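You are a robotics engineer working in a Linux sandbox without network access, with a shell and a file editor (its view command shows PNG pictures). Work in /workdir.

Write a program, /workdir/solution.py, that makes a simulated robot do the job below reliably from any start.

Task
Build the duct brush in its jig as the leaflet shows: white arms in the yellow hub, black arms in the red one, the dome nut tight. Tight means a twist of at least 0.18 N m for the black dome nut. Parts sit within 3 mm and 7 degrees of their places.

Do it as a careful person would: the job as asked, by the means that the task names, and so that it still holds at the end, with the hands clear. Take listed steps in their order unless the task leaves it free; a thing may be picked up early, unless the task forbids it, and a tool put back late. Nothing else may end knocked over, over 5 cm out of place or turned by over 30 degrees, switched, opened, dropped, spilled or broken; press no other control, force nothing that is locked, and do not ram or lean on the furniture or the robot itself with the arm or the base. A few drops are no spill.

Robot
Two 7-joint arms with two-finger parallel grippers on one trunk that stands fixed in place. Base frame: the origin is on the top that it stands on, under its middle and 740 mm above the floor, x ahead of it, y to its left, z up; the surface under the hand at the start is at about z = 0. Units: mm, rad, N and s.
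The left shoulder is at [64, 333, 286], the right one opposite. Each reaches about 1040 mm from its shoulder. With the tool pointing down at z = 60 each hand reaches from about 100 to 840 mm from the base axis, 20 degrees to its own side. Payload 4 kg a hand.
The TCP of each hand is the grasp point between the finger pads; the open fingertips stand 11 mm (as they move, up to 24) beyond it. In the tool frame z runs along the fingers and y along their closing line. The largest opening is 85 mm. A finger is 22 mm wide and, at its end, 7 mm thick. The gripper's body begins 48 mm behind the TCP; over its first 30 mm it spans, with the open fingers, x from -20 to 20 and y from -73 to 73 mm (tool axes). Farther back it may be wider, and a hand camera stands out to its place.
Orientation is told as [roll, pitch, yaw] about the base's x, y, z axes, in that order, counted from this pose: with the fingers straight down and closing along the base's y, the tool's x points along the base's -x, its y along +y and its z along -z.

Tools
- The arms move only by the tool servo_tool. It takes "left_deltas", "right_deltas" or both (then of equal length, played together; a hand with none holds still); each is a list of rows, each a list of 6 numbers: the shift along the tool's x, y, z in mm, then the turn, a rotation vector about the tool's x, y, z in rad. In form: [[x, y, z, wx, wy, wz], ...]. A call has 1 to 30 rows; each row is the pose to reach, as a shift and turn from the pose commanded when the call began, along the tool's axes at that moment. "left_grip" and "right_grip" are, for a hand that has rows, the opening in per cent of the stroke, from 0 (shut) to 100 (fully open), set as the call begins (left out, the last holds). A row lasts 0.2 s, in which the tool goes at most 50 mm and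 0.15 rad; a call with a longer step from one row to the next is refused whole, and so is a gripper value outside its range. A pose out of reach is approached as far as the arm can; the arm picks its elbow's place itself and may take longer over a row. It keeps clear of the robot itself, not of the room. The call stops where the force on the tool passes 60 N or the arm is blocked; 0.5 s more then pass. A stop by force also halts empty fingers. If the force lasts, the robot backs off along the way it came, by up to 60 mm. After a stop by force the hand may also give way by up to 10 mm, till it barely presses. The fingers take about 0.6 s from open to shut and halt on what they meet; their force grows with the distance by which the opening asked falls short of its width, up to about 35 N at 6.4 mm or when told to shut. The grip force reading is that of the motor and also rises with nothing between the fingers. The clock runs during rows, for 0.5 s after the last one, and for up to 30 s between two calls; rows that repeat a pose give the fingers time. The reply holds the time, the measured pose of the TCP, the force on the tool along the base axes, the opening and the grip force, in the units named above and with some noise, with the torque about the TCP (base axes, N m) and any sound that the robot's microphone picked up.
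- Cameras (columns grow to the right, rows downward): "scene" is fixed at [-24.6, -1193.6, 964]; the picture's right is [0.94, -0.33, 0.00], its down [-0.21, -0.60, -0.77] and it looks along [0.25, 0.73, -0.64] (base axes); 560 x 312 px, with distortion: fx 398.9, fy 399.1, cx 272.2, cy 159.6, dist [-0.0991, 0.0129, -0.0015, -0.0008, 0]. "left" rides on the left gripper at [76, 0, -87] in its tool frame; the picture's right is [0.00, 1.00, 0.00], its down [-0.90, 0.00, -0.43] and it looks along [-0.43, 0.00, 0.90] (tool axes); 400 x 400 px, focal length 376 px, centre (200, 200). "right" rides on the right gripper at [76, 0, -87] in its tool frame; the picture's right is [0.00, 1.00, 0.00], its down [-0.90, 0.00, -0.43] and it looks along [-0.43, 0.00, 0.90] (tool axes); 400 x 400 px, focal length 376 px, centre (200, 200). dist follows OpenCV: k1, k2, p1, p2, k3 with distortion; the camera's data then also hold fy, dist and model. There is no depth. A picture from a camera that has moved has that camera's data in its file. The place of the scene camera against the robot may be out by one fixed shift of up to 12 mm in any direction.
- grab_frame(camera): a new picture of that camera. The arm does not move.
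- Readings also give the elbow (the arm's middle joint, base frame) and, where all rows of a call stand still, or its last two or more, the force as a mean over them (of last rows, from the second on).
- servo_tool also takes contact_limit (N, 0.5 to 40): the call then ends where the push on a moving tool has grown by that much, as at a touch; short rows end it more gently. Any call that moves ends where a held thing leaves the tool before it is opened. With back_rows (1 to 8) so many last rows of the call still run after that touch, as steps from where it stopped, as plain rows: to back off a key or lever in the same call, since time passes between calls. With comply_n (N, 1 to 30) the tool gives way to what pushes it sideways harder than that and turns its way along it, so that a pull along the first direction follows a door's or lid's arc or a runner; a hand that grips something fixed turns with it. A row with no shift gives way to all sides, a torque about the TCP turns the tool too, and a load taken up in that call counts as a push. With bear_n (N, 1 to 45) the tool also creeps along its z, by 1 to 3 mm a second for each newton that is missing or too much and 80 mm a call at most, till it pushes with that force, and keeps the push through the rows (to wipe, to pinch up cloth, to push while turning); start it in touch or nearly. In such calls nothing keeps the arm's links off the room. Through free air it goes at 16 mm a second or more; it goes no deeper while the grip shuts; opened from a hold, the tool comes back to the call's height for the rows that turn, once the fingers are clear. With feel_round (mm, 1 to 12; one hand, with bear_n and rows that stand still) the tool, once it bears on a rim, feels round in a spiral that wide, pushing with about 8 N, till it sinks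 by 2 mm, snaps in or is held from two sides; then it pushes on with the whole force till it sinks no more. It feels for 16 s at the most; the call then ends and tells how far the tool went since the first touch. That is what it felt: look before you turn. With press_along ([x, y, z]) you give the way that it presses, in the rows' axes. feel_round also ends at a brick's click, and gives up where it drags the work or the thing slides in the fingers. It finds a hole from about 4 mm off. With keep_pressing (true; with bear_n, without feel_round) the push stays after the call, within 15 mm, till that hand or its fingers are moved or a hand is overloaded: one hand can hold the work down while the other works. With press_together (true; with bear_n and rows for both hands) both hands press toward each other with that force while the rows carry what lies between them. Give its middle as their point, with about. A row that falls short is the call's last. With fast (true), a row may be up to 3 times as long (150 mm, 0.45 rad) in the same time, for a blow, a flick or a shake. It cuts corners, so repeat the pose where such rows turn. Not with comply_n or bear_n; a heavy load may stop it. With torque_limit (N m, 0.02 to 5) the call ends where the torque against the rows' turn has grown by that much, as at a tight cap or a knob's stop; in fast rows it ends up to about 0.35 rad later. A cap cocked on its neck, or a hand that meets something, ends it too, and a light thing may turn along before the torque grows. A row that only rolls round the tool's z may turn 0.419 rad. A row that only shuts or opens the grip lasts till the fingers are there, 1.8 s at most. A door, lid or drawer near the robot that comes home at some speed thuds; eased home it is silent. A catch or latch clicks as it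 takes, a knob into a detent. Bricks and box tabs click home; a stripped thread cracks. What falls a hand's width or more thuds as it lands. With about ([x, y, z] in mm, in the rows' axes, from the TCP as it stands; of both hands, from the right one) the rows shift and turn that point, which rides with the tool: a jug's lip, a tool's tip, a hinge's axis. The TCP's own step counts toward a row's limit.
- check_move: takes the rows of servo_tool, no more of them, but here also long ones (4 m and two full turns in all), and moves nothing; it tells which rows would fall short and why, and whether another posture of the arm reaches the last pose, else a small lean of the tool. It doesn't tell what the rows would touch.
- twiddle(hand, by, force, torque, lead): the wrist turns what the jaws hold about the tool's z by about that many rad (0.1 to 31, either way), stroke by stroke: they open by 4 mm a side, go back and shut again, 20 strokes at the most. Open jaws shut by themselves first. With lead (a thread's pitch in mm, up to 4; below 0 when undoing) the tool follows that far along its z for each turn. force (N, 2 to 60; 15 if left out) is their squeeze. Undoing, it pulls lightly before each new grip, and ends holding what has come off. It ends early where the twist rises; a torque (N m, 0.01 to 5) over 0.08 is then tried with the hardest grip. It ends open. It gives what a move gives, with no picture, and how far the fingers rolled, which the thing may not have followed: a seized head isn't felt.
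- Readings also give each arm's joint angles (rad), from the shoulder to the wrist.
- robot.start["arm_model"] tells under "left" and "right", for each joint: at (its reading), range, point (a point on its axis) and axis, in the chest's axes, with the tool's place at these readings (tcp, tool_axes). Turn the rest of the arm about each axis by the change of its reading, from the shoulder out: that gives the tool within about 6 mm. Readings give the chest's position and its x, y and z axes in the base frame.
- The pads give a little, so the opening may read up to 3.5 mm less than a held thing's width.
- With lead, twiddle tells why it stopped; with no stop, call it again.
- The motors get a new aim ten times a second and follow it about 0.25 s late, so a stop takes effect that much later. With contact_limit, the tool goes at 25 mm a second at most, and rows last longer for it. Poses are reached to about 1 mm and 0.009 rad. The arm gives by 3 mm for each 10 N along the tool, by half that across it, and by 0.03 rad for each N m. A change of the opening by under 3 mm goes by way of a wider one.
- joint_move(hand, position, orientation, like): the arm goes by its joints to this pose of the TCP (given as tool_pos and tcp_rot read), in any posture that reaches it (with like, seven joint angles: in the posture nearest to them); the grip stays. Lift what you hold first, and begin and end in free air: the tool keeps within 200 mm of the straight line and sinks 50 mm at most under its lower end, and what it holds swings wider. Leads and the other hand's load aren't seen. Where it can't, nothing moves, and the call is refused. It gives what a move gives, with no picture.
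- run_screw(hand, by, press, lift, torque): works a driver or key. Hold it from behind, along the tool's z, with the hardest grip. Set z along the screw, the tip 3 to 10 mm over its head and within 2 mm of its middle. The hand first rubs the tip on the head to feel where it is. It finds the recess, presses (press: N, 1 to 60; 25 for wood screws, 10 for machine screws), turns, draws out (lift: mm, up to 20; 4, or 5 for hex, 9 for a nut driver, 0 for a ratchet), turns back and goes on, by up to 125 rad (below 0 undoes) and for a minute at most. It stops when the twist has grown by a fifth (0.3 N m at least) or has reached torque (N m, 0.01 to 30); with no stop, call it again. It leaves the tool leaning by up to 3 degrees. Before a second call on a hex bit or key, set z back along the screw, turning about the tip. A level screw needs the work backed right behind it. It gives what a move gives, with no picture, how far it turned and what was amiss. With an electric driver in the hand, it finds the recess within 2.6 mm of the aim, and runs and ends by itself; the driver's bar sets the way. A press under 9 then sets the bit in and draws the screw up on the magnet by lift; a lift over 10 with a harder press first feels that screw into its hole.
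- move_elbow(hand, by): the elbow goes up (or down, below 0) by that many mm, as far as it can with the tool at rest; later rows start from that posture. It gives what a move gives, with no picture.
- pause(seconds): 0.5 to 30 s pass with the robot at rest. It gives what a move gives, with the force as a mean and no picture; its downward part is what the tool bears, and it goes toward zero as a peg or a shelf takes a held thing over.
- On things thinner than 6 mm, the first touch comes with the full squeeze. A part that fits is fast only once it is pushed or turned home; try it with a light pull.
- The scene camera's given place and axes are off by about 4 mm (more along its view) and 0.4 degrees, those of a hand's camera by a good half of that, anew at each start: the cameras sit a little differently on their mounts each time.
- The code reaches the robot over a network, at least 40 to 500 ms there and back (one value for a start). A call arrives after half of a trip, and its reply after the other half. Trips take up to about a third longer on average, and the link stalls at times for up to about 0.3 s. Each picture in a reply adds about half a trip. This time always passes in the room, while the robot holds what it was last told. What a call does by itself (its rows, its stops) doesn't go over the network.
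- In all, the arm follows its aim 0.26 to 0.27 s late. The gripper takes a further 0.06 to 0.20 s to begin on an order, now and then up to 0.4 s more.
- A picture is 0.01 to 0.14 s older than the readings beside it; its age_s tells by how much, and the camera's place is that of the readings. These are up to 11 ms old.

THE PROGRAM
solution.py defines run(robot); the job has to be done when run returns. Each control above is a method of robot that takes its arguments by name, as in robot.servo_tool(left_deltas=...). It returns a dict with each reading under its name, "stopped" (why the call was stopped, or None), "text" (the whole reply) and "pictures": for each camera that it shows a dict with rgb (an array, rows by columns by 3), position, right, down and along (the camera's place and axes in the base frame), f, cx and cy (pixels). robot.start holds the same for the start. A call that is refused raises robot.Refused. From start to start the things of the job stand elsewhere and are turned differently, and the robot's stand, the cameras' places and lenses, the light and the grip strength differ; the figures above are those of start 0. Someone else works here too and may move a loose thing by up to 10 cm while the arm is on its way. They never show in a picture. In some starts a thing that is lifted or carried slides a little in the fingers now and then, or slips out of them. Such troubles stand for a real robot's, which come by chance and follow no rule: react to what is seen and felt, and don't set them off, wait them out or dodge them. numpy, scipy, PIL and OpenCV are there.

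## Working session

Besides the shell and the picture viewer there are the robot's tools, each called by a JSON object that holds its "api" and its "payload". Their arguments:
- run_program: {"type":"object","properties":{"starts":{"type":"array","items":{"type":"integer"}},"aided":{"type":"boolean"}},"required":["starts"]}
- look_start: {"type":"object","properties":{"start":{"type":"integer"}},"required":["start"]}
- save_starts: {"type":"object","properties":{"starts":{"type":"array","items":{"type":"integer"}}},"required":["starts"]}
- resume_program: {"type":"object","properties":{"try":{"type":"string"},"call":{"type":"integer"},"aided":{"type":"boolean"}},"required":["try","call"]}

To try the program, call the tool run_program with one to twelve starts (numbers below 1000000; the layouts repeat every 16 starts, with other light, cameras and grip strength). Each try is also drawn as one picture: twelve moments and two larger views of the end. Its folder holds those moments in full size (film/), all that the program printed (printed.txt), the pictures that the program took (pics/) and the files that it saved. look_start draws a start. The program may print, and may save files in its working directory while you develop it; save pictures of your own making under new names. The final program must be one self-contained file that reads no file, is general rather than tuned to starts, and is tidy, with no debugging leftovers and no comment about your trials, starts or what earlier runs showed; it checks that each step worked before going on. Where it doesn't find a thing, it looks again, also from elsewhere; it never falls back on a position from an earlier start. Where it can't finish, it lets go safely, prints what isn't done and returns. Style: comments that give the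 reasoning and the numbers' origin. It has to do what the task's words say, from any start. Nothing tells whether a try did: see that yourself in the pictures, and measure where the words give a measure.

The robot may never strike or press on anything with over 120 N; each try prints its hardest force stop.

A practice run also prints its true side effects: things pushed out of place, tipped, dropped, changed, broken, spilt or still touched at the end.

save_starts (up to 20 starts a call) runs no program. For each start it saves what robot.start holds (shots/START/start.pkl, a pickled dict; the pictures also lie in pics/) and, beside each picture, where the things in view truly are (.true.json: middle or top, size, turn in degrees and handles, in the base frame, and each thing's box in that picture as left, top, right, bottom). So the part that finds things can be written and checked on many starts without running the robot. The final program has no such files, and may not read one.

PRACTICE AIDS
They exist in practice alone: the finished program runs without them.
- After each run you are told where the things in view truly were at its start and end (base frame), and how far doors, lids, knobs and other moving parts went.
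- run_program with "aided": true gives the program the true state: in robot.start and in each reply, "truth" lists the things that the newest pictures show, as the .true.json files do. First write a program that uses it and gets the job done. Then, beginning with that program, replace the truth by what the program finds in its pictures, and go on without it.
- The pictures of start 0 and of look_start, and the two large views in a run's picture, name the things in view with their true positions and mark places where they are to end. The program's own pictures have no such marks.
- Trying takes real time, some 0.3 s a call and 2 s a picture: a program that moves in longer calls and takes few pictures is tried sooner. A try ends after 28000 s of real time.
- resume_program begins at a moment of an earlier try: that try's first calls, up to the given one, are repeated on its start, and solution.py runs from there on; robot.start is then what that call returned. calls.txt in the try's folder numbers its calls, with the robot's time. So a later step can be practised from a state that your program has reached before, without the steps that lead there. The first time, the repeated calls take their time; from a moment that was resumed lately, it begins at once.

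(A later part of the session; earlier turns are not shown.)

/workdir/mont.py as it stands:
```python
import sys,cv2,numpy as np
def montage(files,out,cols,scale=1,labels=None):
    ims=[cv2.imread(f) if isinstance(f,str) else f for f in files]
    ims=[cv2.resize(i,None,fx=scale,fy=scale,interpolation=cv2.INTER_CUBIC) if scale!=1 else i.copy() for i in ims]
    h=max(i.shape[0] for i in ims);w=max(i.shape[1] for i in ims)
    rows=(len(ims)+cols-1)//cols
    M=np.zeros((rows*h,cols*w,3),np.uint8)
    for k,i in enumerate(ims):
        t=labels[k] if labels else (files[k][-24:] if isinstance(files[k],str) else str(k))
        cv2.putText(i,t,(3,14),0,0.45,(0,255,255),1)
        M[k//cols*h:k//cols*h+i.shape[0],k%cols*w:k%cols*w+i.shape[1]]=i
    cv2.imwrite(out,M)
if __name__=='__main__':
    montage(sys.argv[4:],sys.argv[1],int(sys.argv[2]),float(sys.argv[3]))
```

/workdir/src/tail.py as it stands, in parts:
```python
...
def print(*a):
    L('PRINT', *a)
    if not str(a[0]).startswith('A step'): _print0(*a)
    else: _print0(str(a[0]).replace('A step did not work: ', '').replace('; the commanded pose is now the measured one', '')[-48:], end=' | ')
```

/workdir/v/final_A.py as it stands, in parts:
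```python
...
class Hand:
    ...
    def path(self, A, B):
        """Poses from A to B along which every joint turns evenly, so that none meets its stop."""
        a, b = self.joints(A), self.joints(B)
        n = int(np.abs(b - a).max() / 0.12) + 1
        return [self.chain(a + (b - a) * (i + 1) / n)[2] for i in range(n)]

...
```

{"api": "run_program", "payload": {"starts": [100,101,102,103,104,105,106,107,108,109], "aided": false}}

```text
start 100: the program ran to its end; ended at 1808 s after 610 calls; force stops 0; side effects: none; picture: runs/026_start100/film.png
truly, at the start (base frame, mm): round jig middle [396.0, -178.0, 21.0], turned -88.0 degrees; hexagon arbor middle [538.0, 317.0, 11.0], turned 153.0 degrees; yellow hub middle [312.0, 110.0, 23.0], turned -175.0 degrees; white brush arm middle [343.0, 318.0, 15.0], turned 126.0 degrees; white brush arm middle [187.0, 93.0, 17.0], turned -179.0 degrees; white brush arm middle [127.0, 12.0, 15.0], turned -160.0 degrees; white brush arm middle [411.0, 145.0, 24.0], turned 94.0 degrees; white brush arm middle [566.0, 128.0, 16.0], turned -15.0 degrees; white brush arm middle [218.0, -55.0, 15.0], turned -82.0 degrees; red hub middle [303.0, -559.0, 23.0], turned -72.0 degrees; black brush arm middle [235.0, -201.0, 15.0], turned 48.0 degrees; black brush arm middle [300.0, -385.0, 24.0], turned -90.0 degrees; black brush arm middle [344.0, -385.0, 24.0], turned -90.0 degrees; black brush arm middle [187.0, -398.0, 15.0], turned -120.0 degrees; black brush arm middle [334.0, -285.0, 15.0], turned 15.0 degrees; black brush arm middle [442.0, -328.0, 24.0], turned 76.0 degrees
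truly, at the end (base frame, mm): round jig middle [378.0, -178.0, 21.0], turned -87.0 degrees; hexagon arbor middle [379.0, -178.0, 77.0], turned 153.0 degrees; yellow hub middle [379.0, -178.0, 61.0], turned 153.0 degrees; white brush arm middle [383.0, -253.0, 66.0], turned -87.0 degrees; white brush arm middle [311.0, -143.0, 66.0], turned 152.0 degrees; white brush arm middle [374.0, -102.0, 66.0], turned 93.0 degrees; white brush arm middle [446.0, -212.0, 66.0], turned -27.0 degrees; white brush arm middle [315.0, -218.0, 66.0], turned -148.0 degrees; white brush arm middle [442.0, -136.0, 66.0], turned 33.0 degrees; red hub middle [379.0, -178.0, 90.0], turned -27.0 degrees; black brush arm middle [413.0, -110.0, 94.0], turned 63.0 degrees; black brush arm middle [344.0, -245.0, 94.0], turned -117.0 degrees; black brush arm middle [303.0, -181.0, 94.0], turned -178.0 degrees; black brush arm middle [337.0, -114.0, 94.0], turned 123.0 degrees; black brush arm middle [420.0, -242.0, 94.0], turned -58.0 degrees; black brush arm middle [454.0, -174.0, 94.0], turned 3.0 degrees
A step did not work: the white arm no longer lies under the hand.
The brush is built and its nut is tight.

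start 101: the program ran to its end; ended at 1588 s after 634 calls; force stops 0; side effects: none; picture: runs/026_start101/film.png
truly, at the start (base frame, mm): round jig middle [379.0, 144.0, 21.0], turned 94.0 degrees; hexagon arbor middle [386.0, 630.0, 58.0], turned 96.0 degrees; yellow hub middle [298.0, 392.0, 23.0], turned 18.0 degrees; white brush arm middle [312.0, 276.0, 15.0], turned 175.0 degrees; white brush arm middle [313.0, 617.0, 15.0], turned 98.0 degrees; white brush arm middle [413.0, 397.0, 24.0], turned -115.0 degrees; white brush arm middle [187.0, 388.0, 15.0], turned 92.0 degrees; white brush arm middle [424.0, 271.0, 15.0], turned 2.0 degrees; white brush arm middle [528.0, 350.0, 16.0], turned 89.0 degrees; red hub middle [170.0, -161.0, 19.0], turned 120.0 degrees; black brush arm middle [217.0, 105.0, 15.0], turned 161.0 degrees; black brush arm middle [274.0, 35.0, 15.0], turned 174.0 degrees; black brush arm middle [426.0, -221.0, 24.0], turned -4.0 degrees; black brush arm middle [131.0, -28.0, 15.0], turned -164.0 degrees; black brush arm middle [444.0, -72.0, 24.0], turned 153.0 degrees; black brush arm middle [449.0, 22.0, 15.0], turned 169.0 degrees
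truly, at the end (base frame, mm): round jig middle [379.0, 144.0, 21.0], turned 94.0 degrees; yellow hub middle [379.0, 144.0, 61.0], turned -87.0 degrees; white brush arm middle [442.0, 186.0, 66.0], turned 34.0 degrees; white brush arm middle [316.0, 102.0, 66.0], turned -146.0 degrees; white brush arm middle [376.0, 220.0, 66.0], turned 91.0 degrees; white brush arm middle [312.0, 179.0, 66.0], turned 152.0 degrees; white brush arm middle [446.0, 109.0, 66.0], turned -27.0 degrees; white brush arm middle [383.0, 68.0, 66.0], turned -87.0 degrees; red hub middle [379.0, 144.0, 90.0], turned 152.0 degrees; black brush arm middle [455.0, 145.0, 94.0], turned 0.0 degrees; black brush arm middle [415.0, 210.0, 94.0], turned 61.0 degrees; black brush arm middle [303.0, 142.0, 94.0], turned -179.0 degrees; black brush arm middle [419.0, 79.0, 94.0], turned -58.0 degrees; black brush arm middle [339.0, 209.0, 94.0], turned 122.0 degrees; black brush arm middle [343.0, 77.0, 94.0], turned -118.0 degrees; grey cover disc middle [379.0, 144.0, 112.0], turned -147.0 degrees
The brush is built and its nut is tight.

start 102: the program ran to its end; ended at 1629 s after 650 calls; force stops 0; side effects: none; picture: runs/026_start102/film.png
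truly, at the start (base frame, mm): round jig middle [280.0, 34.0, 21.0], turned 130.0 degrees; hexagon arbor middle [130.0, 264.0, 58.0], turned 44.0 degrees; yellow hub middle [223.0, 435.0, 23.0], turned 20.0 degrees; white brush arm middle [381.0, 338.0, 24.0], turned 5.0 degrees; white brush arm middle [132.0, 184.0, 15.0], turned 177.0 degrees; white brush arm middle [443.0, 46.0, 15.0], turned -25.0 degrees; white brush arm middle [577.0, 269.0, 15.0], turned 72.0 degrees; white brush arm middle [584.0, 373.0, 15.0], turned -16.0 degrees; white brush arm middle [476.0, 474.0, 24.0], turned 73.0 degrees; red hub middle [284.0, -313.0, 23.0], turned -90.0 degrees; black brush arm middle [211.0, -150.0, 24.0], turned 122.0 degrees; black brush arm middle [300.0, -185.0, 24.0], turned -90.0 degrees; black brush arm middle [392.0, -166.0, 24.0], turned 0.0 degrees; black brush arm middle [373.0, 162.0, 15.0], turned 3.0 degrees; black brush arm middle [169.0, -344.0, 15.0], turned -137.0 degrees; black brush arm middle [441.0, -212.0, 24.0], turned -174.0 degrees
truly, at the end (base frame, mm): round jig middle [280.0, 34.0, 21.0], turned 130.0 degrees; yellow hub middle [280.0, 34.0, 61.0], turned -52.0 degrees; white brush arm middle [233.0, 94.0, 66.0], turned 128.0 degrees; white brush arm middle [326.0, -26.0, 66.0], turned -52.0 degrees; white brush arm middle [205.0, 24.0, 66.0], turned -172.0 degrees; white brush arm middle [355.0, 44.0, 66.0], turned 8.0 degrees; white brush arm middle [251.0, -36.0, 66.0], turned -112.0 degrees; white brush arm middle [309.0, 104.0, 66.0], turned 68.0 degrees; red hub middle [280.0, 34.0, 90.0], turned -110.0 degrees; black brush arm middle [209.0, 60.0, 94.0], turned 160.0 degrees; black brush arm middle [222.0, -15.0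, 94.0], turned -140.0 degrees; black brush arm middle [338.0, 82.0, 94.0], turned 40.0 degrees; black brush arm middle [351.0, 7.0, 94.0], turned -21.0 degrees; black brush arm middle [293.0, -41.0, 94.0], turned -80.0 degrees; black brush arm middle [267.0, 109.0, 94.0], turned 100.0 degrees; grey cover disc middle [281.0, 33.0, 112.0], turned -178.0 degrees
A step did not work: the black arm no longer lies under the hand.
The brush is built and its nut is tight.

start 103: the program ran to its end; ended at 1685 s after 703 calls; force stops 0; side effects: none; picture: runs/026_start103/film.png
truly, at the start (base frame, mm): round jig middle [407.0, 24.0, 21.0], turned 140.0 degrees; hexagon arbor middle [428.0, 155.0, 67.0], turned -133.0 degrees; yellow hub middle [318.0, 419.0, 20.0], turned -27.0 degrees; white brush arm middle [180.0, 347.0, 15.0], turned 129.0 degrees; white brush arm middle [239.0, 115.0, 15.0], turned -159.0 degrees; white brush arm middle [314.0, 260.0, 24.0], turned -133.0 degrees; white brush arm middle [491.0, 433.0, 17.0], turned 80.0 degrees; white brush arm middle [156.0, 203.0, 15.0], turned 160.0 degrees; white brush arm middle [527.0, 246.0, 17.0], turned -176.0 degrees; red hub middle [198.0, -424.0, 20.0], turned -137.0 degrees; black brush arm middle [353.0, -222.0, 24.0], turned -7.0 degrees; black brush arm middle [227.0, -13.0, 15.0], turned -95.0 degrees; black brush arm middle [311.0, -141.0, 16.0], turned -24.0 degrees; black brush arm middle [202.0, -182.0, 16.0], turned -96.0 degrees; black brush arm middle [476.0, -235.0, 24.0], turned -90.0 degrees; grey cover disc middle [413.0, -417.0, 17.0], turned -71.0 degrees
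truly, at the end (base frame, mm): round jig middle [382.0, 23.0, 21.0], turned 142.0 degrees; hexagon arbor middle [382.0, 23.0, 77.0], turned -159.0 degrees; yellow hub middle [382.0, 23.0, 61.0], turned -159.0 degrees; white brush arm middle [369.0, -52.0, 66.0], turned -100.0 degrees; white brush arm middle [453.0, 50.0, 66.0], turned 21.0 degrees; white brush arm middle [440.0, -25.0, 66.0], turned -40.0 degrees; white brush arm middle [311.0, -4.0, 66.0], turned -159.0 degrees; white brush arm middle [322.0, 70.0, 66.0], turned 143.0 degrees; white brush arm middle [392.0, 98.0, 66.0], turned 83.0 degrees; red hub middle [382.0, 23.0, 90.0], turned -160.0 degrees; black brush arm middle [456.0, 9.0, 94.0], turned -11.0 degrees; black brush arm middle [407.0, -48.0, 94.0], turned -70.0 degrees; black brush arm middle [431.0, 80.0, 94.0], turned 50.0 degrees; black brush arm middle [356.0, 94.0, 94.0], turned 111.0 degrees; black brush arm middle [307.0, 37.0, 94.0], turned 169.0 degrees; black brush arm middle [332.0, -34.0, 94.0], turned -132.0 degrees
A step did not work: the white arm does not sit in the fingers as it should.
A step did not work: the right hand was stopped: stopped in row 8 (right hand): the held thing left the tool; the commanded pose is now the measured one.
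A step did not work: the left hand was stopped: stopped in row 21 (left hand): the held thing left the tool; the commanded pose is now the measured one.
A step did not work: no hand can get at the dome nut.
A step did not work: no hand can get at the dome nut.
A step did not work: no hand can get at the dome nut.
A step did not work: no hand can get at the dome nut.
A step did not work: no hand can get at the dome nut.
A step did not work: no hand can get at the dome nut.
A step did not work: no hand can get at the dome nut.
A step did not work: no hand can get at the dome nut.
A step did not work: no hand can get at the dome nut.
A step did not work: no hand can get at the dome nut.
A step did not work: no hand can get at the dome nut.
Not done, as trying again did not help: dome nut

start 104: the program ran to its end; ended at 1623 s after 648 calls; force stops 0; side effects: none; picture: runs/026_start104/film.png
truly, at the start (base frame, mm): round jig middle [424.0, -109.0, 21.0], turned 168.0 degrees; hexagon arbor middle [216.0, 176.0, 58.0], turned -153.0 degrees; yellow hub middle [318.0, 320.0, 23.0], turned 113.0 degrees; white brush arm middle [158.0, 265.0, 15.0], turned 140.0 degrees; white brush arm middle [456.0, 397.0, 15.0], turned 141.0 degrees; white brush arm middle [208.0, 58.0, 15.0], turned 127.0 degrees; white brush arm middle [555.0, 304.0, 15.0], turned 14.0 degrees; white brush arm middle [353.0, 211.0, 24.0], turned 2.0 degrees; white brush arm middle [351.0, 137.0, 24.0], turned -56.0 degrees; red hub middle [314.0, -405.0, 23.0], turned 89.0 degrees; black brush arm middle [321.0, -259.0, 24.0], turned 169.0 degrees; black brush arm middle [286.0, -199.0, 15.0], turned -6.0 degrees; black brush arm middle [204.0, -403.0, 15.0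], turned -91.0 degrees; black brush arm middle [287.0, -512.0, 15.0], turned -153.0 degrees; black brush arm middle [476.0, -285.0, 24.0], turned -90.0 degrees; grey cover disc middle [426.0, -413.0, 18.0], turned -90.0 degrees
truly, at the end (base frame, mm): round jig middle [380.0, -109.0, 21.0], turned 168.0 degrees; hexagon arbor middle [381.0, -109.0, 77.0], turned 169.0 degrees; yellow hub middle [380.0, -109.0, 61.0], turned 49.0 degrees; white brush arm middle [431.0, -53.0, 66.0], turned 49.0 degrees; white brush arm middle [331.0, -167.0, 66.0], turned -130.0 degrees; white brush arm middle [455.0, -125.0, 66.0], turned -11.0 degrees; white brush arm middle [306.0, -95.0, 66.0], turned 168.0 degrees; white brush arm middle [356.0, -38.0, 66.0], turned 109.0 degrees; white brush arm middle [404.0, -181.0, 66.0], turned -72.0 degrees; red hub middle [381.0, -109.0, 90.0], turned 168.0 degrees; black brush arm middle [453.0, -87.0, 94.0], turned 18.0 degrees; black brush arm middle [437.0, -160.0, 94.0], turned -42.0 degrees; black brush arm middle [365.0, -183.0, 94.0], turned -102.0 degrees; black brush arm middle [324.0, -59.0, 94.0], turned 138.0 degrees; black brush arm middle [397.0, -35.0, 94.0], turned 78.0 degrees; black brush arm middle [308.0, -133.0, 94.0], turned -162.0 degrees
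A step did not work: the right hand was stopped: stopped in row 11 (right hand): the held thing left the tool; the commanded pose is now the measured one.
The brush is built and its nut is tight.

start 105: the program ran to its end; ended at 1669 s after 645 calls; force stops 0; side effects: none; picture: runs/026_start105/film.png
truly, at the start (base frame, mm): round jig middle [356.0, 40.0, 21.0], turned -90.0 degrees; hexagon arbor middle [298.0, 353.0, 67.0], turned -121.0 degrees; yellow hub middle [255.0, 493.0, 19.0], turned -92.0 degrees; white brush arm middle [364.0, 442.0, 24.0], turned 99.0 degrees; white brush arm middle [471.0, 134.0, 15.0], turned 84.0 degrees; white brush arm middle [181.0, 376.0, 15.0], turned -139.0 degrees; white brush arm middle [263.0, 169.0, 16.0], turned 178.0 degrees; white brush arm middle [427.0, 283.0, 24.0], turned -119.0 degrees; white brush arm middle [540.0, 484.0, 16.0], turned 8.0 degrees; red hub middle [189.0, -360.0, 19.0], turned 119.0 degrees; black brush arm middle [212.0, -2.0, 15.0], turned 136.0 degrees; black brush arm middle [309.0, -165.0, 24.0], turned 161.0 degrees; black brush arm middle [193.0, -228.0, 24.0], turned 171.0 degrees; black brush arm middle [385.0, -186.0, 24.0], turned -89.0 degrees; black brush arm middle [205.0, -127.0, 15.0], turned 77.0 degrees; black brush arm middle [459.0, -117.0, 21.0], turned -88.0 degrees
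truly, at the end (base frame, mm): round jig middle [356.0, 40.0, 21.0], turned -90.0 degrees; yellow hub middle [356.0, 40.0, 61.0], turned -153.0 degrees; white brush arm middle [352.0, -36.0, 66.0], turned -92.0 degrees; white brush arm middle [359.0, 116.0, 66.0], turned 88.0 degrees; white brush arm middle [292.0, 81.0, 66.0], turned 147.0 degrees; white brush arm middle [424.0, 74.0, 66.0], turned 26.0 degrees; white brush arm middle [420.0, -1.0, 66.0], turned -32.0 degrees; white brush arm middle [289.0, 4.0, 66.0], turned -151.0 degrees; red hub middle [356.0, 40.0, 90.0], turned 88.0 degrees; black brush arm middle [392.0, -27.0, 94.0], turned -61.0 degrees; black brush arm middle [320.0, 107.0, 94.0], turned 118.0 degrees; black brush arm middle [395.0, 104.0, 94.0], turned 58.0 degrees; black brush arm middle [280.0, 42.0, 94.0], turned 179.0 degrees; black brush arm middle [432.0, 38.0, 94.0], turned -2.0 degrees; black brush arm middle [317.0, -25.0, 94.0], turned -121.0 degrees; grey cover disc middle [356.0, 40.0, 112.0], turned 16.0 degrees
A step did not work: the left hand was stopped: stopped in row 18 (left hand): the held thing left the tool; the commanded pose is now the measured one.
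The brush is built and its nut is tight.

start 106: the program ran to its end; ended at 3061 s after 1040 calls; force stops 0; side effects: none; picture: runs/026_start106/film.png
truly, at the start (base frame, mm): round jig middle [397.0, 39.0, 21.0], turned -85.0 degrees; hexagon arbor middle [387.0, 378.0, 67.0], turned -161.0 degrees; yellow hub middle [216.0, 419.0, 22.0], turned 109.0 degrees; white brush arm middle [210.0, -10.0, 15.0], turned -107.0 degrees; white brush arm middle [256.0, 131.0, 15.0], turned -37.0 degrees; white brush arm middle [419.0, 176.0, 15.0], turned -13.0 degrees; white brush arm middle [185.0, 234.0, 15.0], turned 61.0 degrees; white brush arm middle [489.0, 259.0, 20.0], turned -164.0 degrees; white brush arm middle [359.0, 492.0, 15.0], turned 180.0 degrees; red hub middle [262.0, -358.0, 23.0], turned -108.0 degrees; black brush arm middle [256.0, -216.0, 24.0], turned 80.0 degrees; black brush arm middle [160.0, -140.0, 15.0], turned 179.0 degrees; black brush arm middle [344.0, -185.0, 24.0], turned -90.0 degrees; black brush arm middle [388.0, -185.0, 24.0], turned -90.0 degrees; black brush arm middle [432.0, -185.0, 24.0], turned -90.0 degrees; black brush arm middle [476.0, -185.0, 24.0], turned -90.0 degrees
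truly, at the end (base frame, mm): round jig middle [379.0, 38.0, 21.0], turned -85.0 degrees; yellow hub middle [379.0, 38.0, 61.0], turned 94.0 degrees; white brush arm middle [372.0, 114.0, 66.0], turned 96.0 degrees; white brush arm middle [442.0, 81.0, 66.0], turned 34.0 degrees; white brush arm middle [447.0, 4.0, 66.0], turned -27.0 degrees; white brush arm middle [316.0, -4.0, 66.0], turned -146.0 degrees; white brush arm middle [311.0, 71.0, 66.0], turned 154.0 degrees; white brush arm middle [384.0, -38.0, 66.0], turned -86.0 degrees; red hub middle [379.0, 38.0, 90.0], turned -147.0 degrees; black brush arm middle [304.0, 34.0, 94.0], turned -177.0 degrees; black brush arm middle [420.0, -26.0, 94.0], turned -57.0 degrees; black brush arm middle [338.0, 102.0, 94.0], turned 123.0 degrees; black brush arm middle [414.0, 105.0, 94.0], turned 63.0 degrees; black brush arm middle [455.0, 42.0, 94.0], turned 3.0 degrees; black brush arm middle [345.0, -29.0, 94.0], turned -117.0 degrees; grey cover disc middle [380.0, 37.0, 112.0], turned -17.0 degrees
A step did not work: the left hand was stopped: stopped in row 11 (left hand): the held thing left the tool; the commanded pose is now the measured one.
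A step did not work: no hand can get at the arbor.
A step did not work: no hand can get at the arbor.
A step did not work: no hand can get at the arbor.
A step did not work: the arbor is not where it was.
A step did not work: the arbor does not lie free.
A step did not work: the fingers met something 11 mm short of the arbor.
The brush is built and its nut is tight.

start 107: the program ran to its end; ended at 1516 s after 697 calls; force stops 0; side effects: none; picture: runs/026_start107/film.png
truly, at the start (base frame, mm): round jig middle [288.0, 13.0, 21.0], turned -100.0 degrees; hexagon arbor middle [350.0, 120.0, 58.0], turned 95.0 degrees; yellow hub middle [284.0, 343.0, 23.0], turned -90.0 degrees; white brush arm middle [173.0, 350.0, 15.0], turned 114.0 degrees; white brush arm middle [399.0, 456.0, 15.0], turned 83.0 degrees; white brush arm middle [609.0, 204.0, 15.0], turned 0.0 degrees; white brush arm middle [338.0, 254.0, 24.0], turned -14.0 degrees; white brush arm middle [543.0, 352.0, 15.0], turned 74.0 degrees; white brush arm middle [466.0, 81.0, 15.0], turned 112.0 degrees; red hub middle [211.0, -353.0, 21.0], turned 100.0 degrees; black brush arm middle [256.0, -235.0, 24.0], turned -90.0 degrees; black brush arm middle [324.0, -247.0, 24.0], turned 61.0 degrees; black brush arm middle [430.0, -127.0, 15.0], turned -23.0 degrees; black brush arm middle [432.0, -235.0, 24.0], turned -90.0 degrees; black brush arm middle [476.0, -235.0, 24.0], turned -90.0 degrees; grey cover disc middle [416.0, -382.0, 18.0], turned 144.0 degrees
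truly, at the end (base frame, mm): round jig middle [288.0, 13.0, 21.0], turned -100.0 degrees; hexagon arbor middle [288.0, 13.0, 77.0], turned 78.0 degrees; yellow hub middle [288.0, 13.0, 61.0], turned -162.0 degrees; white brush arm middle [232.0, 63.0, 66.0], turned 138.0 degrees; white brush arm middle [271.0, -61.0, 66.0], turned -104.0 degrees; white brush arm middle [345.0, -37.0, 66.0], turned -42.0 degrees; white brush arm middle [360.0, 37.0, 66.0], turned 18.0 degrees; white brush arm middle [304.0, 87.0, 66.0], turned 78.0 degrees; white brush arm middle [216.0, -11.0, 66.0], turned -162.0 degrees; red hub middle [288.0, 13.0, 90.0], turned 76.0 degrees; black brush arm middle [362.0, -5.0, 94.0], turned -13.0 degrees; black brush arm middle [309.0, -60.0, 94.0], turned -74.0 degrees; black brush arm middle [235.0, -42.0, 94.0], turned -134.0 degrees; black brush arm middle [214.0, 31.0, 94.0], turned 167.0 degrees; black brush arm middle [340.0, 68.0, 94.0], turned 46.0 degrees; black brush arm middle [267.0, 86.0, 94.0], turned 107.0 degrees
The brush is built and its nut is tight.

start 108: the program ran to its end; ended at 1817 s after 631 calls; force stops 0; side effects: none; picture: runs/026_start108/film.png
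truly, at the start (base frame, mm): round jig middle [356.0, -160.0, 21.0], turned -90.0 degrees; hexagon arbor middle [142.0, 24.0, 58.0], turned -60.0 degrees; yellow hub middle [463.0, 258.0, 21.0], turned -169.0 degrees; white brush arm middle [298.0, 56.0, 24.0], turned -150.0 degrees; white brush arm middle [557.0, 131.0, 15.0], turned 44.0 degrees; white brush arm middle [213.0, -71.0, 15.0], turned -122.0 degrees; white brush arm middle [171.0, 182.0, 16.0], turned -165.0 degrees; white brush arm middle [277.0, 314.0, 15.0], turned 115.0 degrees; white brush arm middle [424.0, 105.0, 24.0], turned -7.0 degrees; red hub middle [206.0, -513.0, 21.0], turned 162.0 degrees; black brush arm middle [317.0, -390.0, 24.0], turned 100.0 degrees; black brush arm middle [178.0, -378.0, 15.0], turned -72.0 degrees; black brush arm middle [241.0, -269.0, 15.0], turned -21.0 degrees; black brush arm middle [388.0, -385.0, 24.0], turned -90.0 degrees; black brush arm middle [483.0, -151.0, 15.0], turned -84.0 degrees; black brush arm middle [276.0, -634.0, 15.0], turned -141.0 degrees
truly, at the end (base frame, mm): round jig middle [356.0, -160.0, 21.0], turned -90.0 degrees; yellow hub middle [356.0, -160.0, 61.0], turned 92.0 degrees; white brush arm middle [423.0, -196.0, 66.0], turned -29.0 degrees; white brush arm middle [289.0, -124.0, 66.0], turned 152.0 degrees; white brush arm middle [420.0, -120.0, 66.0], turned 32.0 degrees; white brush arm middle [359.0, -236.0, 66.0], turned -88.0 degrees; white brush arm middle [292.0, -200.0, 66.0], turned -149.0 degrees; white brush arm middle [352.0, -84.0, 66.0], turned 93.0 degrees; red hub middle [356.0, -160.0, 90.0], turned 92.0 degrees; black brush arm middle [321.0, -227.0, 94.0], turned -118.0 degrees; black brush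 arm middle [280.0, -163.0, 94.0], turned -178.0 degrees; black brush arm middle [432.0, -157.0, 94.0], turned 2.0 degrees; black brush arm middle [391.0, -93.0, 94.0], turned 62.0 degrees; black brush arm middle [396.0, -225.0, 94.0], turned -59.0 degrees; black brush arm middle [316.0, -96.0, 94.0], turned 122.0 degrees; grey cover disc middle [355.0, -161.0, 112.0], turned 146.0 degrees
A step did not work: the white arm no longer lies under the hand.
The brush is built and its nut is tight.

start 109: the program ran to its end; ended at 1464 s after 655 calls; force stops 0; side effects: none; picture: runs/026_start109/film.png
truly, at the start (base frame, mm): round jig middle [329.0, -201.0, 21.0], turned 50.0 degrees; hexagon arbor middle [500.0, 66.0, 67.0], turned 175.0 degrees; yellow hub middle [337.0, 273.0, 20.0], turned 147.0 degrees; white brush arm middle [196.0, 143.0, 15.0], turned -77.0 degrees; white brush arm middle [144.0, -12.0, 15.0], turned -178.0 degrees; white brush arm middle [503.0, 288.0, 17.0], turned 79.0 degrees; white brush arm middle [493.0, 164.0, 24.0], turned -67.0 degrees; white brush arm middle [458.0, -91.0, 15.0], turned -82.0 degrees; white brush arm middle [577.0, 110.0, 15.0], turned 59.0 degrees; red hub middle [289.0, -563.0, 23.0], turned -9.0 degrees; black brush arm middle [256.0, -385.0, 24.0], turned -90.0 degrees; black brush arm middle [300.0, -385.0, 24.0], turned -90.0 degrees; black brush arm middle [192.0, -499.0, 15.0], turned -107.0 degrees; black brush arm middle [194.0, -286.0, 15.0], turned 92.0 degrees; black brush arm middle [363.0, -370.0, 24.0], turned 124.0 degrees; black brush arm middle [475.0, -373.0, 24.0], turned 117.0 degrees
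truly, at the end (base frame, mm): round jig middle [329.0, -201.0, 21.0], turned 50.0 degrees; hexagon arbor middle [329.0, -201.0, 77.0], turned 169.0 degrees; yellow hub middle [329.0, -201.0, 61.0], turned 110.0 degrees; white brush arm middle [404.0, -214.0, 66.0], turned -10.0 degrees; white brush arm middle [378.0, -143.0, 66.0], turned 49.0 degrees; white brush arm middle [355.0, -272.0, 66.0], turned -70.0 degrees; white brush arm middle [280.0, -259.0, 66.0], turned -130.0 degrees; white brush arm middle [302.0, -130.0, 66.0], turned 111.0 degrees; white brush arm middle [254.0, -188.0, 66.0], turned 170.0 degrees; red hub middle [329.0, -201.0, 90.0], turned 51.0 degrees; black brush arm middle [341.0, -126.0, 94.0], turned 80.0 degrees; black brush arm middle [317.0, -276.0, 94.0], turned -100.0 degrees; black brush arm middle [388.0, -248.0, 94.0], turned -38.0 degrees; black brush arm middle [400.0, -174.0, 94.0], turned 21.0 degrees; black brush arm middle [270.0, -154.0, 94.0], turned 141.0 degrees; black brush arm middle [258.0, -229.0, 94.0], turned -158.0 degrees
The brush is built and its nut is tight.
```

```bash
cd /workdir; ls runs/026_start103; ls runs/026_start103/pics | tail -8; ls runs/026_start103/pics | wc -l; grep -n twiddle runs/026_start1*/calls.txt | cut -c1-150 | head -50; python - <<'E'
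import glob,cv2,numpy as np
ims=[]
for s in range(100,110):
    f=sorted(glob.glob(f'runs/026_start{s}/pics/*.png'))
    f=[x for x in f if 'scene' not in x]
    im=cv2.imread(f[-1]); cv2.putText(im,f'{s} {f[-1][-14:]}',(5,20),0,0.6,(0,255,255),2); ims.append(im)
cv2.imwrite('v/o.png',np.vstack([np.hstack(ims[:5]),np.hstack(ims[5:])]))
E
```

```text
calls.txt
film
film.png
pics
printed.txt
solution.py
751_left.json
751_left.png
754_left.json
754_left.png
759_left.json
759_left.png
762_left.json
762_left.png
382
runs/026_start100/calls.txt:598:598 1655.4 s twiddle
runs/026_start100/calls.txt:599:599 1717.8 s twiddle
runs/026_start100/calls.txt:600:600 1783.1 s twiddle
runs/026_start101/calls.txt:623:623 1445.6 s twiddle
runs/026_start101/calls.txt:624:624 1507.0 s twiddle
runs/026_start101/calls.txt:625:625 1570.7 s twiddle
runs/026_start102/calls.txt:634:634 1483.2 s twiddle
runs/026_start102/calls.txt:635:635 1545.7 s twiddle
runs/026_start102/calls.txt:636:636 1601.7 s twiddle
runs/026_start104/calls.txt:635:635 1476.1 s twiddle
runs/026_start104/calls.txt:636:636 1538.6 s twiddle
runs/026_start104/calls.txt:637:637 1595.0 s twiddle
runs/026_start105/calls.txt:633:633 1521.4 s twiddle
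runs/026_start105/calls.txt:634:634 1582.4 s twiddle
runs/026_start105/calls.txt:635:635 1647.7 s twiddle
runs/026_start106/calls.txt:1029:1029 2920.4 s twiddle
runs/026_start106/calls.txt:1030:1030 2982.1 s twiddle
runs/026_start106/calls.txt:1031:1031 3038.5 s twiddle
runs/026_start107/calls.txt:684:684 1372.1 s twiddle
runs/026_start107/calls.txt:685:685 1433.6 s twiddle
runs/026_start107/calls.txt:686:686 1498.0 s twiddle
runs/026_start108/calls.txt:620:620 1668.8 s twiddle
runs/026_start108/calls.txt:621:621 1728.8 s twiddle
runs/026_start108/calls.txt:622:622 1795.8 s twiddle
runs/026_start109/calls.txt:643:643 1324.0 s twiddle
runs/026_start109/calls.txt:644:644 1388.7 s twiddle
runs/026_start109/calls.txt:645:645 1442.7 s twiddle
```

View /workdir/v/o.png

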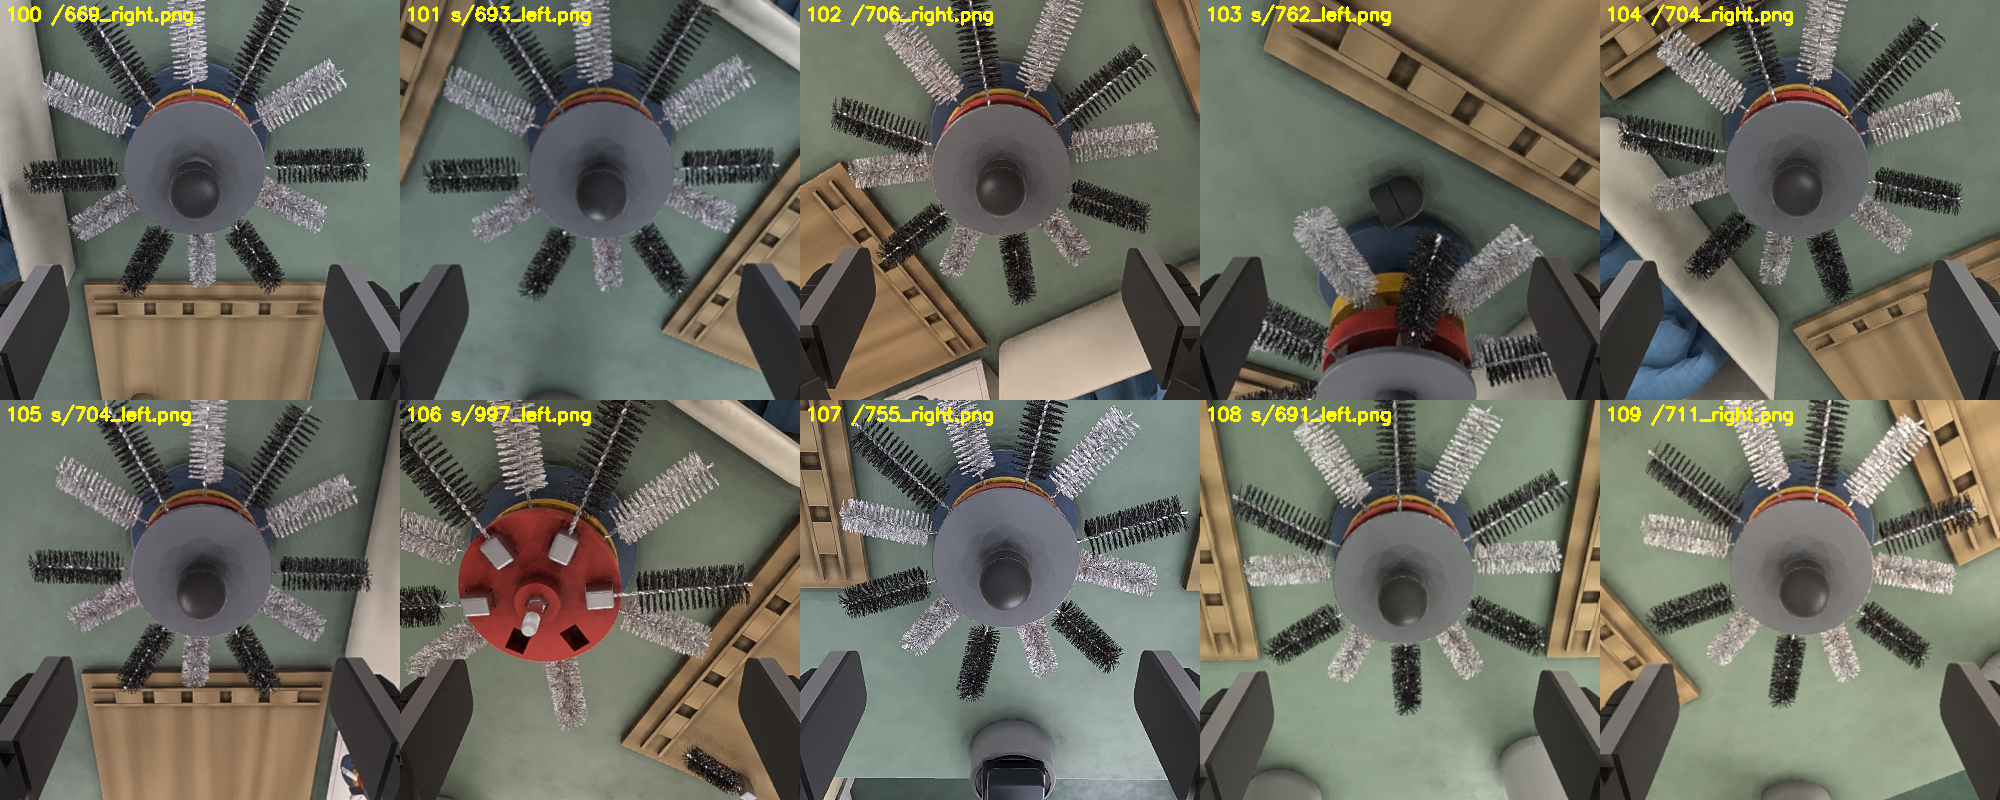

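```bash
cd /workdir; cat v/plan.py; ls runs | tr '\n' ' '; cat runs/026_start103/pics/762_left.json; echo; python - <<'E'
import glob,cv2,numpy as np,os
def L(s):
    f=[x for x in glob.glob(f'runs/026_start{s}/pics/*.png') if 'scene' not in x]
    return sorted(f,key=lambda x:int(os.path.basename(x).split('_')[0]))
f=L(106); print(len(f),[os.path.basename(x) for x in f[:140]])
g=L(103); print([os.path.basename(x) for x in g[:45]], [os.path.basename(x) for x in g[-50:]])
E
```

```text
import sys; sys.path.insert(0,'/workdir')
from dv import *
import core,traceback
W=pickle.load(open('data/worlds.pkl','rb'))
class Fake:
    class Refused(Exception):pass
    def __init__(s,i): s.start=pickle.load(open(f'shots/{i}/start.pkl','rb'));s.rows=0;s.calls=0
    def setp(s,h,T,q):
        e=h.chain(q)[0];h=h.name;s.j3=max(s.j3,abs(q[2]))
        return {h+'_tool_pos':T[:3,3],h+'_tcp_rot':Rotation.from_matrix((T@DOWN)[:3,:3]).as_euler('xyz'),h+'_joint angles':q,h+'_elbow':e,'stopped':None}
    j3=0;wall=999;swings=0;lim=9
    def follow(s,h,poses):
        q=np.array(h.read('joint angles'))
        for T in poses:
          for _ in range(2):
            *frames,tool=h.frames(q)
            axes=[f[:3,:3]@a for f,a in zip(frames,h.axes)]
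            J=np.array([[*np.cross(a,tool[:3,3]-f[:3,3]),*a] for f,a in zip(frames,axes)])
            q=q+np.linalg.pinv(J.T)@np.r_[T[:3,3]-tool[:3,3],rotvec(T@inv(tool))]
          e=h.chain(q)[0];w=W[s.b.i][3];s.wall=min(s.wall,w[2]-e[1],e[1]-w[1])
          if s.b.bench.table is not None:s.lim=min(s.lim,(q-h.range[:,0]).min(),(h.range[:,1]-q).min())
        return q
    def servo_tool(s,**k):
        h=[h for h in s.b.hands if h.name+'_deltas' in k][0];r=k[h.name+'_deltas'];s.rows+=len(r);s.calls+=1
        P=[h.aim@shift(*x[:3])@turn(*x[3:]) for x in r];o=s.setp(h,P[-1],s.follow(h,P))
        if h.name+'_grip' in k:o[h.name+'_gripper_width']=max(k[h.name+'_grip']*.85,s.w)
        return o
    def check_move(s,**k):s.calls+=.3;return dict(text='')
    def joint_move(s,hand,position,orientation,like):
        T=shift(*position);T[:3,:3]=Rotation.from_euler('xyz',orientation).as_matrix();s.swings+=1;return s.setp([h for h in s.b.hands if h.name==hand][0],T@DOWN,np.array(like))
def fakefit(part,*a,**k):
    p=Part(part.kind,part.pose);p.support=1;return p
core.fit=fakefit;core.measure=fakefit
class B(Builder):
    def snap(s,h):
        class V:tool=h.pose;pose=h.pose@turn(y=-.447)
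        return V
    def first_survey(s):
        for hand in s.hands[::-1]:
            for y,(x,slant) in product((110,330),((230,.3),(520,0.))):s.travel(hand,aiming((x,hand.side*y,0),480/np.cos(slant),PI,slant),OPEN)
        b=s.bench;b.height,b.table,b.open,b.walls,P=W[s.i];P=[Part(*p) for p in P]
        s.built=[p for p in P if p.kind=='jig'];s.loose=[p for p in P if p.kind!='jig']
        b.search=lambda views,wanted,loose,built,around:[Part(s.cur.kind,s.cur.pose)]
    def locate(s,p,l):s.cur=p;Builder.locate(s,p,l)
    def find_work(s,h):s.look_at_work(h);log.append('JIG->%s'%s.built[0].middle[:2].round())
    def close_on(s,h,T,p,g):
        s.link.robot.w=g.width;Builder.close_on(h,T,p,g)
        log.append(h.name[0].upper()+p.kind[:3]+('' if g.cost==0 else '*%.1f'%g.cost))
    def put_down(s,h):
        p=h.part;Builder.put_down(s,h);p.pose=shift(z=10)@p.pose;log.append('>aside%s'%p.middle[:2].round())
    def seat(s,h,T):h.move(T)
    def tighten(s,h):return True
    def persist(s,step,*a):return step(*a)
for i in map(int,sys.argv[1:]) if sys.argv[1:] else range(16):
    log=[];r=Fake(i);r.w=0;b=B(r);b.i=i;r.b=b;t=time.process_time()
    try:b.build()
    except Trouble as e:
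        p=b.cur;print('  cur',desc(p),p.pose[:3,3],'walls',b.bench.walls,[(h.name,h.aim[:3,3]) for h in b.hands]);rooms=b.room([p])
        for pl in(True,False):print('  picks',[(h.name,round(g.cost,1),o) for h,g,o in b.picks(p,rooms,pl)][:8])
        for h,room in [(h,rooms) for h in b.hands]:
          R=[]
          for g in grasps(p.kind):
            T=p.pose@g.pose
            if T[2,2]<-.6 and h.slack(T)>0:
                P=apply(T,gripper(g.width,g.width+9));d=P[:,2]-room.grid.at(room.tops(2),P);R.append((round(d.min(),1),round(h.slack(T),2),g.plain,round(np.degrees(np.arccos(-T[2,2]))),P[d.argmin()].round().tolist()))
          print('  ',h.name,*sorted(R)[::-1][:4],sep='\n      ')
        log.append('FAIL %s'%e+str([l.name for l in traceback.extract_tb(e.__traceback__)]))
    print(i,'cpu %.0f sim %.0f wall %.0f j3 %.1f swings %d lim %.2f'%(time.process_time()-t,r.rows*.2+r.calls*.9,r.wall,r.j3,r.swings,r.lim),' '.join(log).replace('. ',',').replace('.]',']'),flush=True)
002_start1 003_start0 004_start0 005_start1 006_start0 006_start1 006_start2 006_start3 006_start4 006_start5 006_start6 006_start7 007_start10 007_start11 007_start12 007_start13 007_start14 007_start15 007_start8 007_start9 008_start1 008_start4 008_start6 009_start8 010_start8 011_start8 012_start8 013_start1 013_start5 014_start2 014_start3 015_start2 015_start3 016_start1 016_start13 016_start2 016_start4 016_start6 016_start8 017_start0 017_start1 017_start12 017_start13 017_start14 017_start2 017_start3 017_start5 017_start6 017_start7 017_start8 017_start9 018_start10 018_start11 018_start12 018_start15 018_start3 018_start4 019_start10 019_start11 019_start12 019_start15 019_start3 019_start4 020_start1 020_start10 020_start12 020_start15 020_start18 020_start29 020_start4 020_start7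 021_start32 021_start33 021_start34 021_start35 021_start36 021_start37 021_start38 021_start39 021_start40 021_start41 021_start42 021_start43 022_start44 022_start45 022_start46 022_start47 022_start49 022_start52 022_start54 022_start57 023_start44 023_start45 023_start46 023_start47 023_start49 023_start52 023_start54 023_start57 024_start54 025_start54 026_start100 026_start101 026_start102 026_start103 026_start104 026_start105 026_start106 026_start107 026_start108 026_start109 {"position": [265.6, 225.2, 229.2], "right": [0.8683, 0.4962, 0.0015], "down": [0.4102, -0.7197, 0.5601], "along": [0.2791, -0.4857, -0.8284], "f": 376.1, "cx": 200.0, "cy": 200.0, "age_s": 0.041}
320 ['000_left.png', '000_right.png', '008_left.png', '011_left.png', '014_left.png', '016_left.png', '019_left.png', '021_left.png', '025_right.png', '028_right.png', '031_right.png', '033_right.png', '036_right.png', '038_right.png', '041_right.png', '044_right.png', '046_right.png', '049_right.png', '051_right.png', '054_right.png', '056_right.png', '059_right.png', '062_right.png', '073_left.png', '076_left.png', '078_left.png', '080_left.png', '083_left.png', '085_left.png', '088_left.png', '090_left.png', '094_left.png', '099_left.png', '108_left.png', '111_left.png', '114_left.png', '120_right.png', '123_right.png', '125_right.png', '137_left.png', '140_left.png', '142_left.png', '151_right.png', '154_right.png', '157_left.png', '160_left.png', '162_left.png', '166_left.png', '168_left.png', '170_left.png', '173_left.png', '176_left.png', '178_left.png', '181_left.png', '183_left.png', '186_left.png', '189_left.png', '191_left.png', '193_left.png', '195_left.png', '197_left.png', '202_left.png', '206_left.png', '210_left.png', '214_left.png', '217_left.png', '219_left.png', '221_left.png',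 '226_left.png', '230_left.png', '235_left.png', '237_left.png', '239_left.png', '241_left.png', '243_left.png', '247_left.png', '249_left.png', '251_left.png', '253_left.png', '257_left.png', '259_left.png', '261_left.png', '263_left.png', '267_left.png', '270_left.png', '273_left.png', '276_left.png', '278_left.png', '280_left.png', '285_left.png', '289_left.png', '293_left.png', '295_left.png', '298_left.png', '301_left.png', '303_left.png', '305_left.png', '307_left.png', '311_left.png', '313_left.png', '315_left.png', '317_left.png', '320_left.png', '323_left.png', '325_left.png', '327_left.png', '330_left.png', '332_left.png', '334_left.png', '336_left.png', '338_left.png', '341_left.png', '345_left.png', '349_left.png', '352_left.png', '354_left.png', '357_left.png', '360_left.png', '362_left.png', '364_left.png', '366_left.png', '370_left.png', '372_left.png', '374_left.png', '376_left.png', '379_left.png', '381_left.png', '383_left.png', '386_left.png', '389_left.png', '391_left.png', '394_left.png', '396_left.png', '398_left.png', '401_left.png', '404_left.png', '409_left.png', '412_left.png', '414_left.png', '416_left.png']
['000_left.png', '000_right.png', '008_left.png', '011_left.png', '013_left.png', '016_left.png', '018_left.png', '021_left.png', '025_right.png', '027_right.png', '030_right.png', '032_right.png', '035_right.png', '037_right.png', '040_right.png', '042_right.png', '045_right.png', '047_right.png', '050_right.png', '052_right.png', '055_right.png', '057_right.png', '061_right.png', '071_left.png', '074_left.png', '076_left.png', '078_left.png', '081_left.png', '083_left.png', '085_left.png', '088_left.png', '091_left.png', '097_left.png', '107_left.png', '109_left.png', '113_left.png', '116_left.png', '119_left.png', '121_left.png', '127_left.png',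 '138_left.png', '140_left.png', '144_left.png', '146_left.png', '148_left.png'] ['588_left.png', '591_left.png', '594_left.png', '600_left.png', '609_left.png', '611_left.png', '615_left.png', '617_left.png', '622_right.png', '624_right.png', '626_right.png', '634_right.png', '636_right.png', '638_right.png', '640_right.png', '643_right.png', '645_right.png', '647_right.png', '649_right.png', '651_right.png', '656_right.png', '663_right.png', '665_right.png', '668_left.png', '670_left.png', '672_left.png', '681_left.png', '684_left.png', '686_left.png', '689_left.png', '692_left.png', '695_left.png', '701_left.png', '704_left.png', '707_left.png', '710_left.png', '715_left.png', '718_left.png', '722_left.png', '725_left.png', '730_left.png', '733_left.png', '736_left.png', '739_left.png', '745_left.png', '748_left.png', '751_left.png', '754_left.png', '759_left.png', '762_left.png']
```

```bash
cd /workdir; cat dv.py | head -60; cat > v/sheet.py <<'E'
import glob,cv2,numpy as np,os,sys
def L(run):
    f=[x for x in glob.glob(f'runs/{run}/pics/*.png') if 'scene' not in x]
    return {int(os.path.basename(x).split('_')[0]):x for x in f}
ims=[]
for a in sys.argv[2:]:
    run,ns=a.split(':'); F=L(run)
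    for n in ns.split(','):
        n=max(F) if n=='last' else min(F,key=lambda k:abs(k-int(n)))
        im=cv2.imread(F[n]); cv2.putText(im,f'{run[-3:]} {os.path.basename(F[n])[:-4]}',(5,20),0,0.6,(0,255,255),2); ims.append(im)
c=int(sys.argv[1])
while len(ims)%c: ims.append(ims[0]*0)
cv2.imwrite('v/o.png',np.vstack([np.hstack(ims[i:i+c]) for i in range(0,len(ims),c)]))
E
python v/sheet.py 5 026_start106:last,114,120,137,140,151,157,166,202,219,230,253,289,345,409 026_start103:656,668,672,684,692
```

```text
import sys,pickle,time; sys.path.insert(0,'/workdir')
from core import *
from mont import montage
np.set_printoptions(precision=2,suppress=True,linewidth=200)
D=np.radians
def toolpose(rd,h):
    T=shift(*rd[h+'_tool_pos']);T[:3,:3]=Rotation.from_euler('xyz',rd[h+'_tcp_rot']).as_matrix();return T@DOWN
def survey(i):
    L,S,T=pickle.load(open(f'/workdir/data/survey{i}.pkl','rb'))
    cast={h:colour_cast([s[1] for s in S if s[0]==h]) for h in('left','right')}
    return [View(c,toolpose(rd,h),rd[h+'_gripper_width'],cast[h],shift()) for h,c,rd in S],T,cast
def mountT(m): return shift(*m[:3])@turn(*m[3:]/100)
def close(i,name):
    cast=survey(i)[2];M=pickle.load(open('/workdir/data/mounts.pkl','rb'))[i]
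    return [View(c,toolpose(rd,h),rd[h+'_gripper_width'],cast[h],mountT(M[h])) for h,n,c,rd in pickle.load(open(f'/workdir/data/close{i}.pkl','rb'))[1] if n==name]
def kindof(n): return [k for k in('jig','arbor','yellow','red','white','nut','disc','black') if k in n.replace('cover','')][0]
def show(im): return np.uint8(np.clip(im,0,1)*255).swapaxes(0,1)[::-1,::-1].copy()
def draw(part,views,lines=None,covers=(),size=400):
    out=[]
    for v in views:
        im=np.uint8(np.clip(v.rgb[...,::-1]*130,0,255));pts=[trace(v,part.pose,o,covers)[1] for o in (lines or outlines(part))];u=np.vstack(pts)
        c=(u.max(0)+u.min(0))/2 if len(u) else np.array([200,200]);r=max(50,np.ptp(u,axis=0).max()/2+15) if len(u) else 200;k=size/2/r
        im=cv2.warpAffine(im,np.array([[k,0,size/2-k*c[0]],[0,k,size/2-k*c[1]]]),(size,size),flags=cv2.INTER_CUBIC)
        for a in u:cv2.circle(im,tuple(np.round((a-c)*k+size/2).astype(int).tolist()),1,(255,0,255),-1)
        out.append(im)
    return out
def desc(p): return f"{p.kind} {p.middle} yaw {np.degrees(heading(p.pose)):.1f} lean {np.degrees(lean(p.pose)):.1f} sup {getattr(p,'support',0):.2f}"
```

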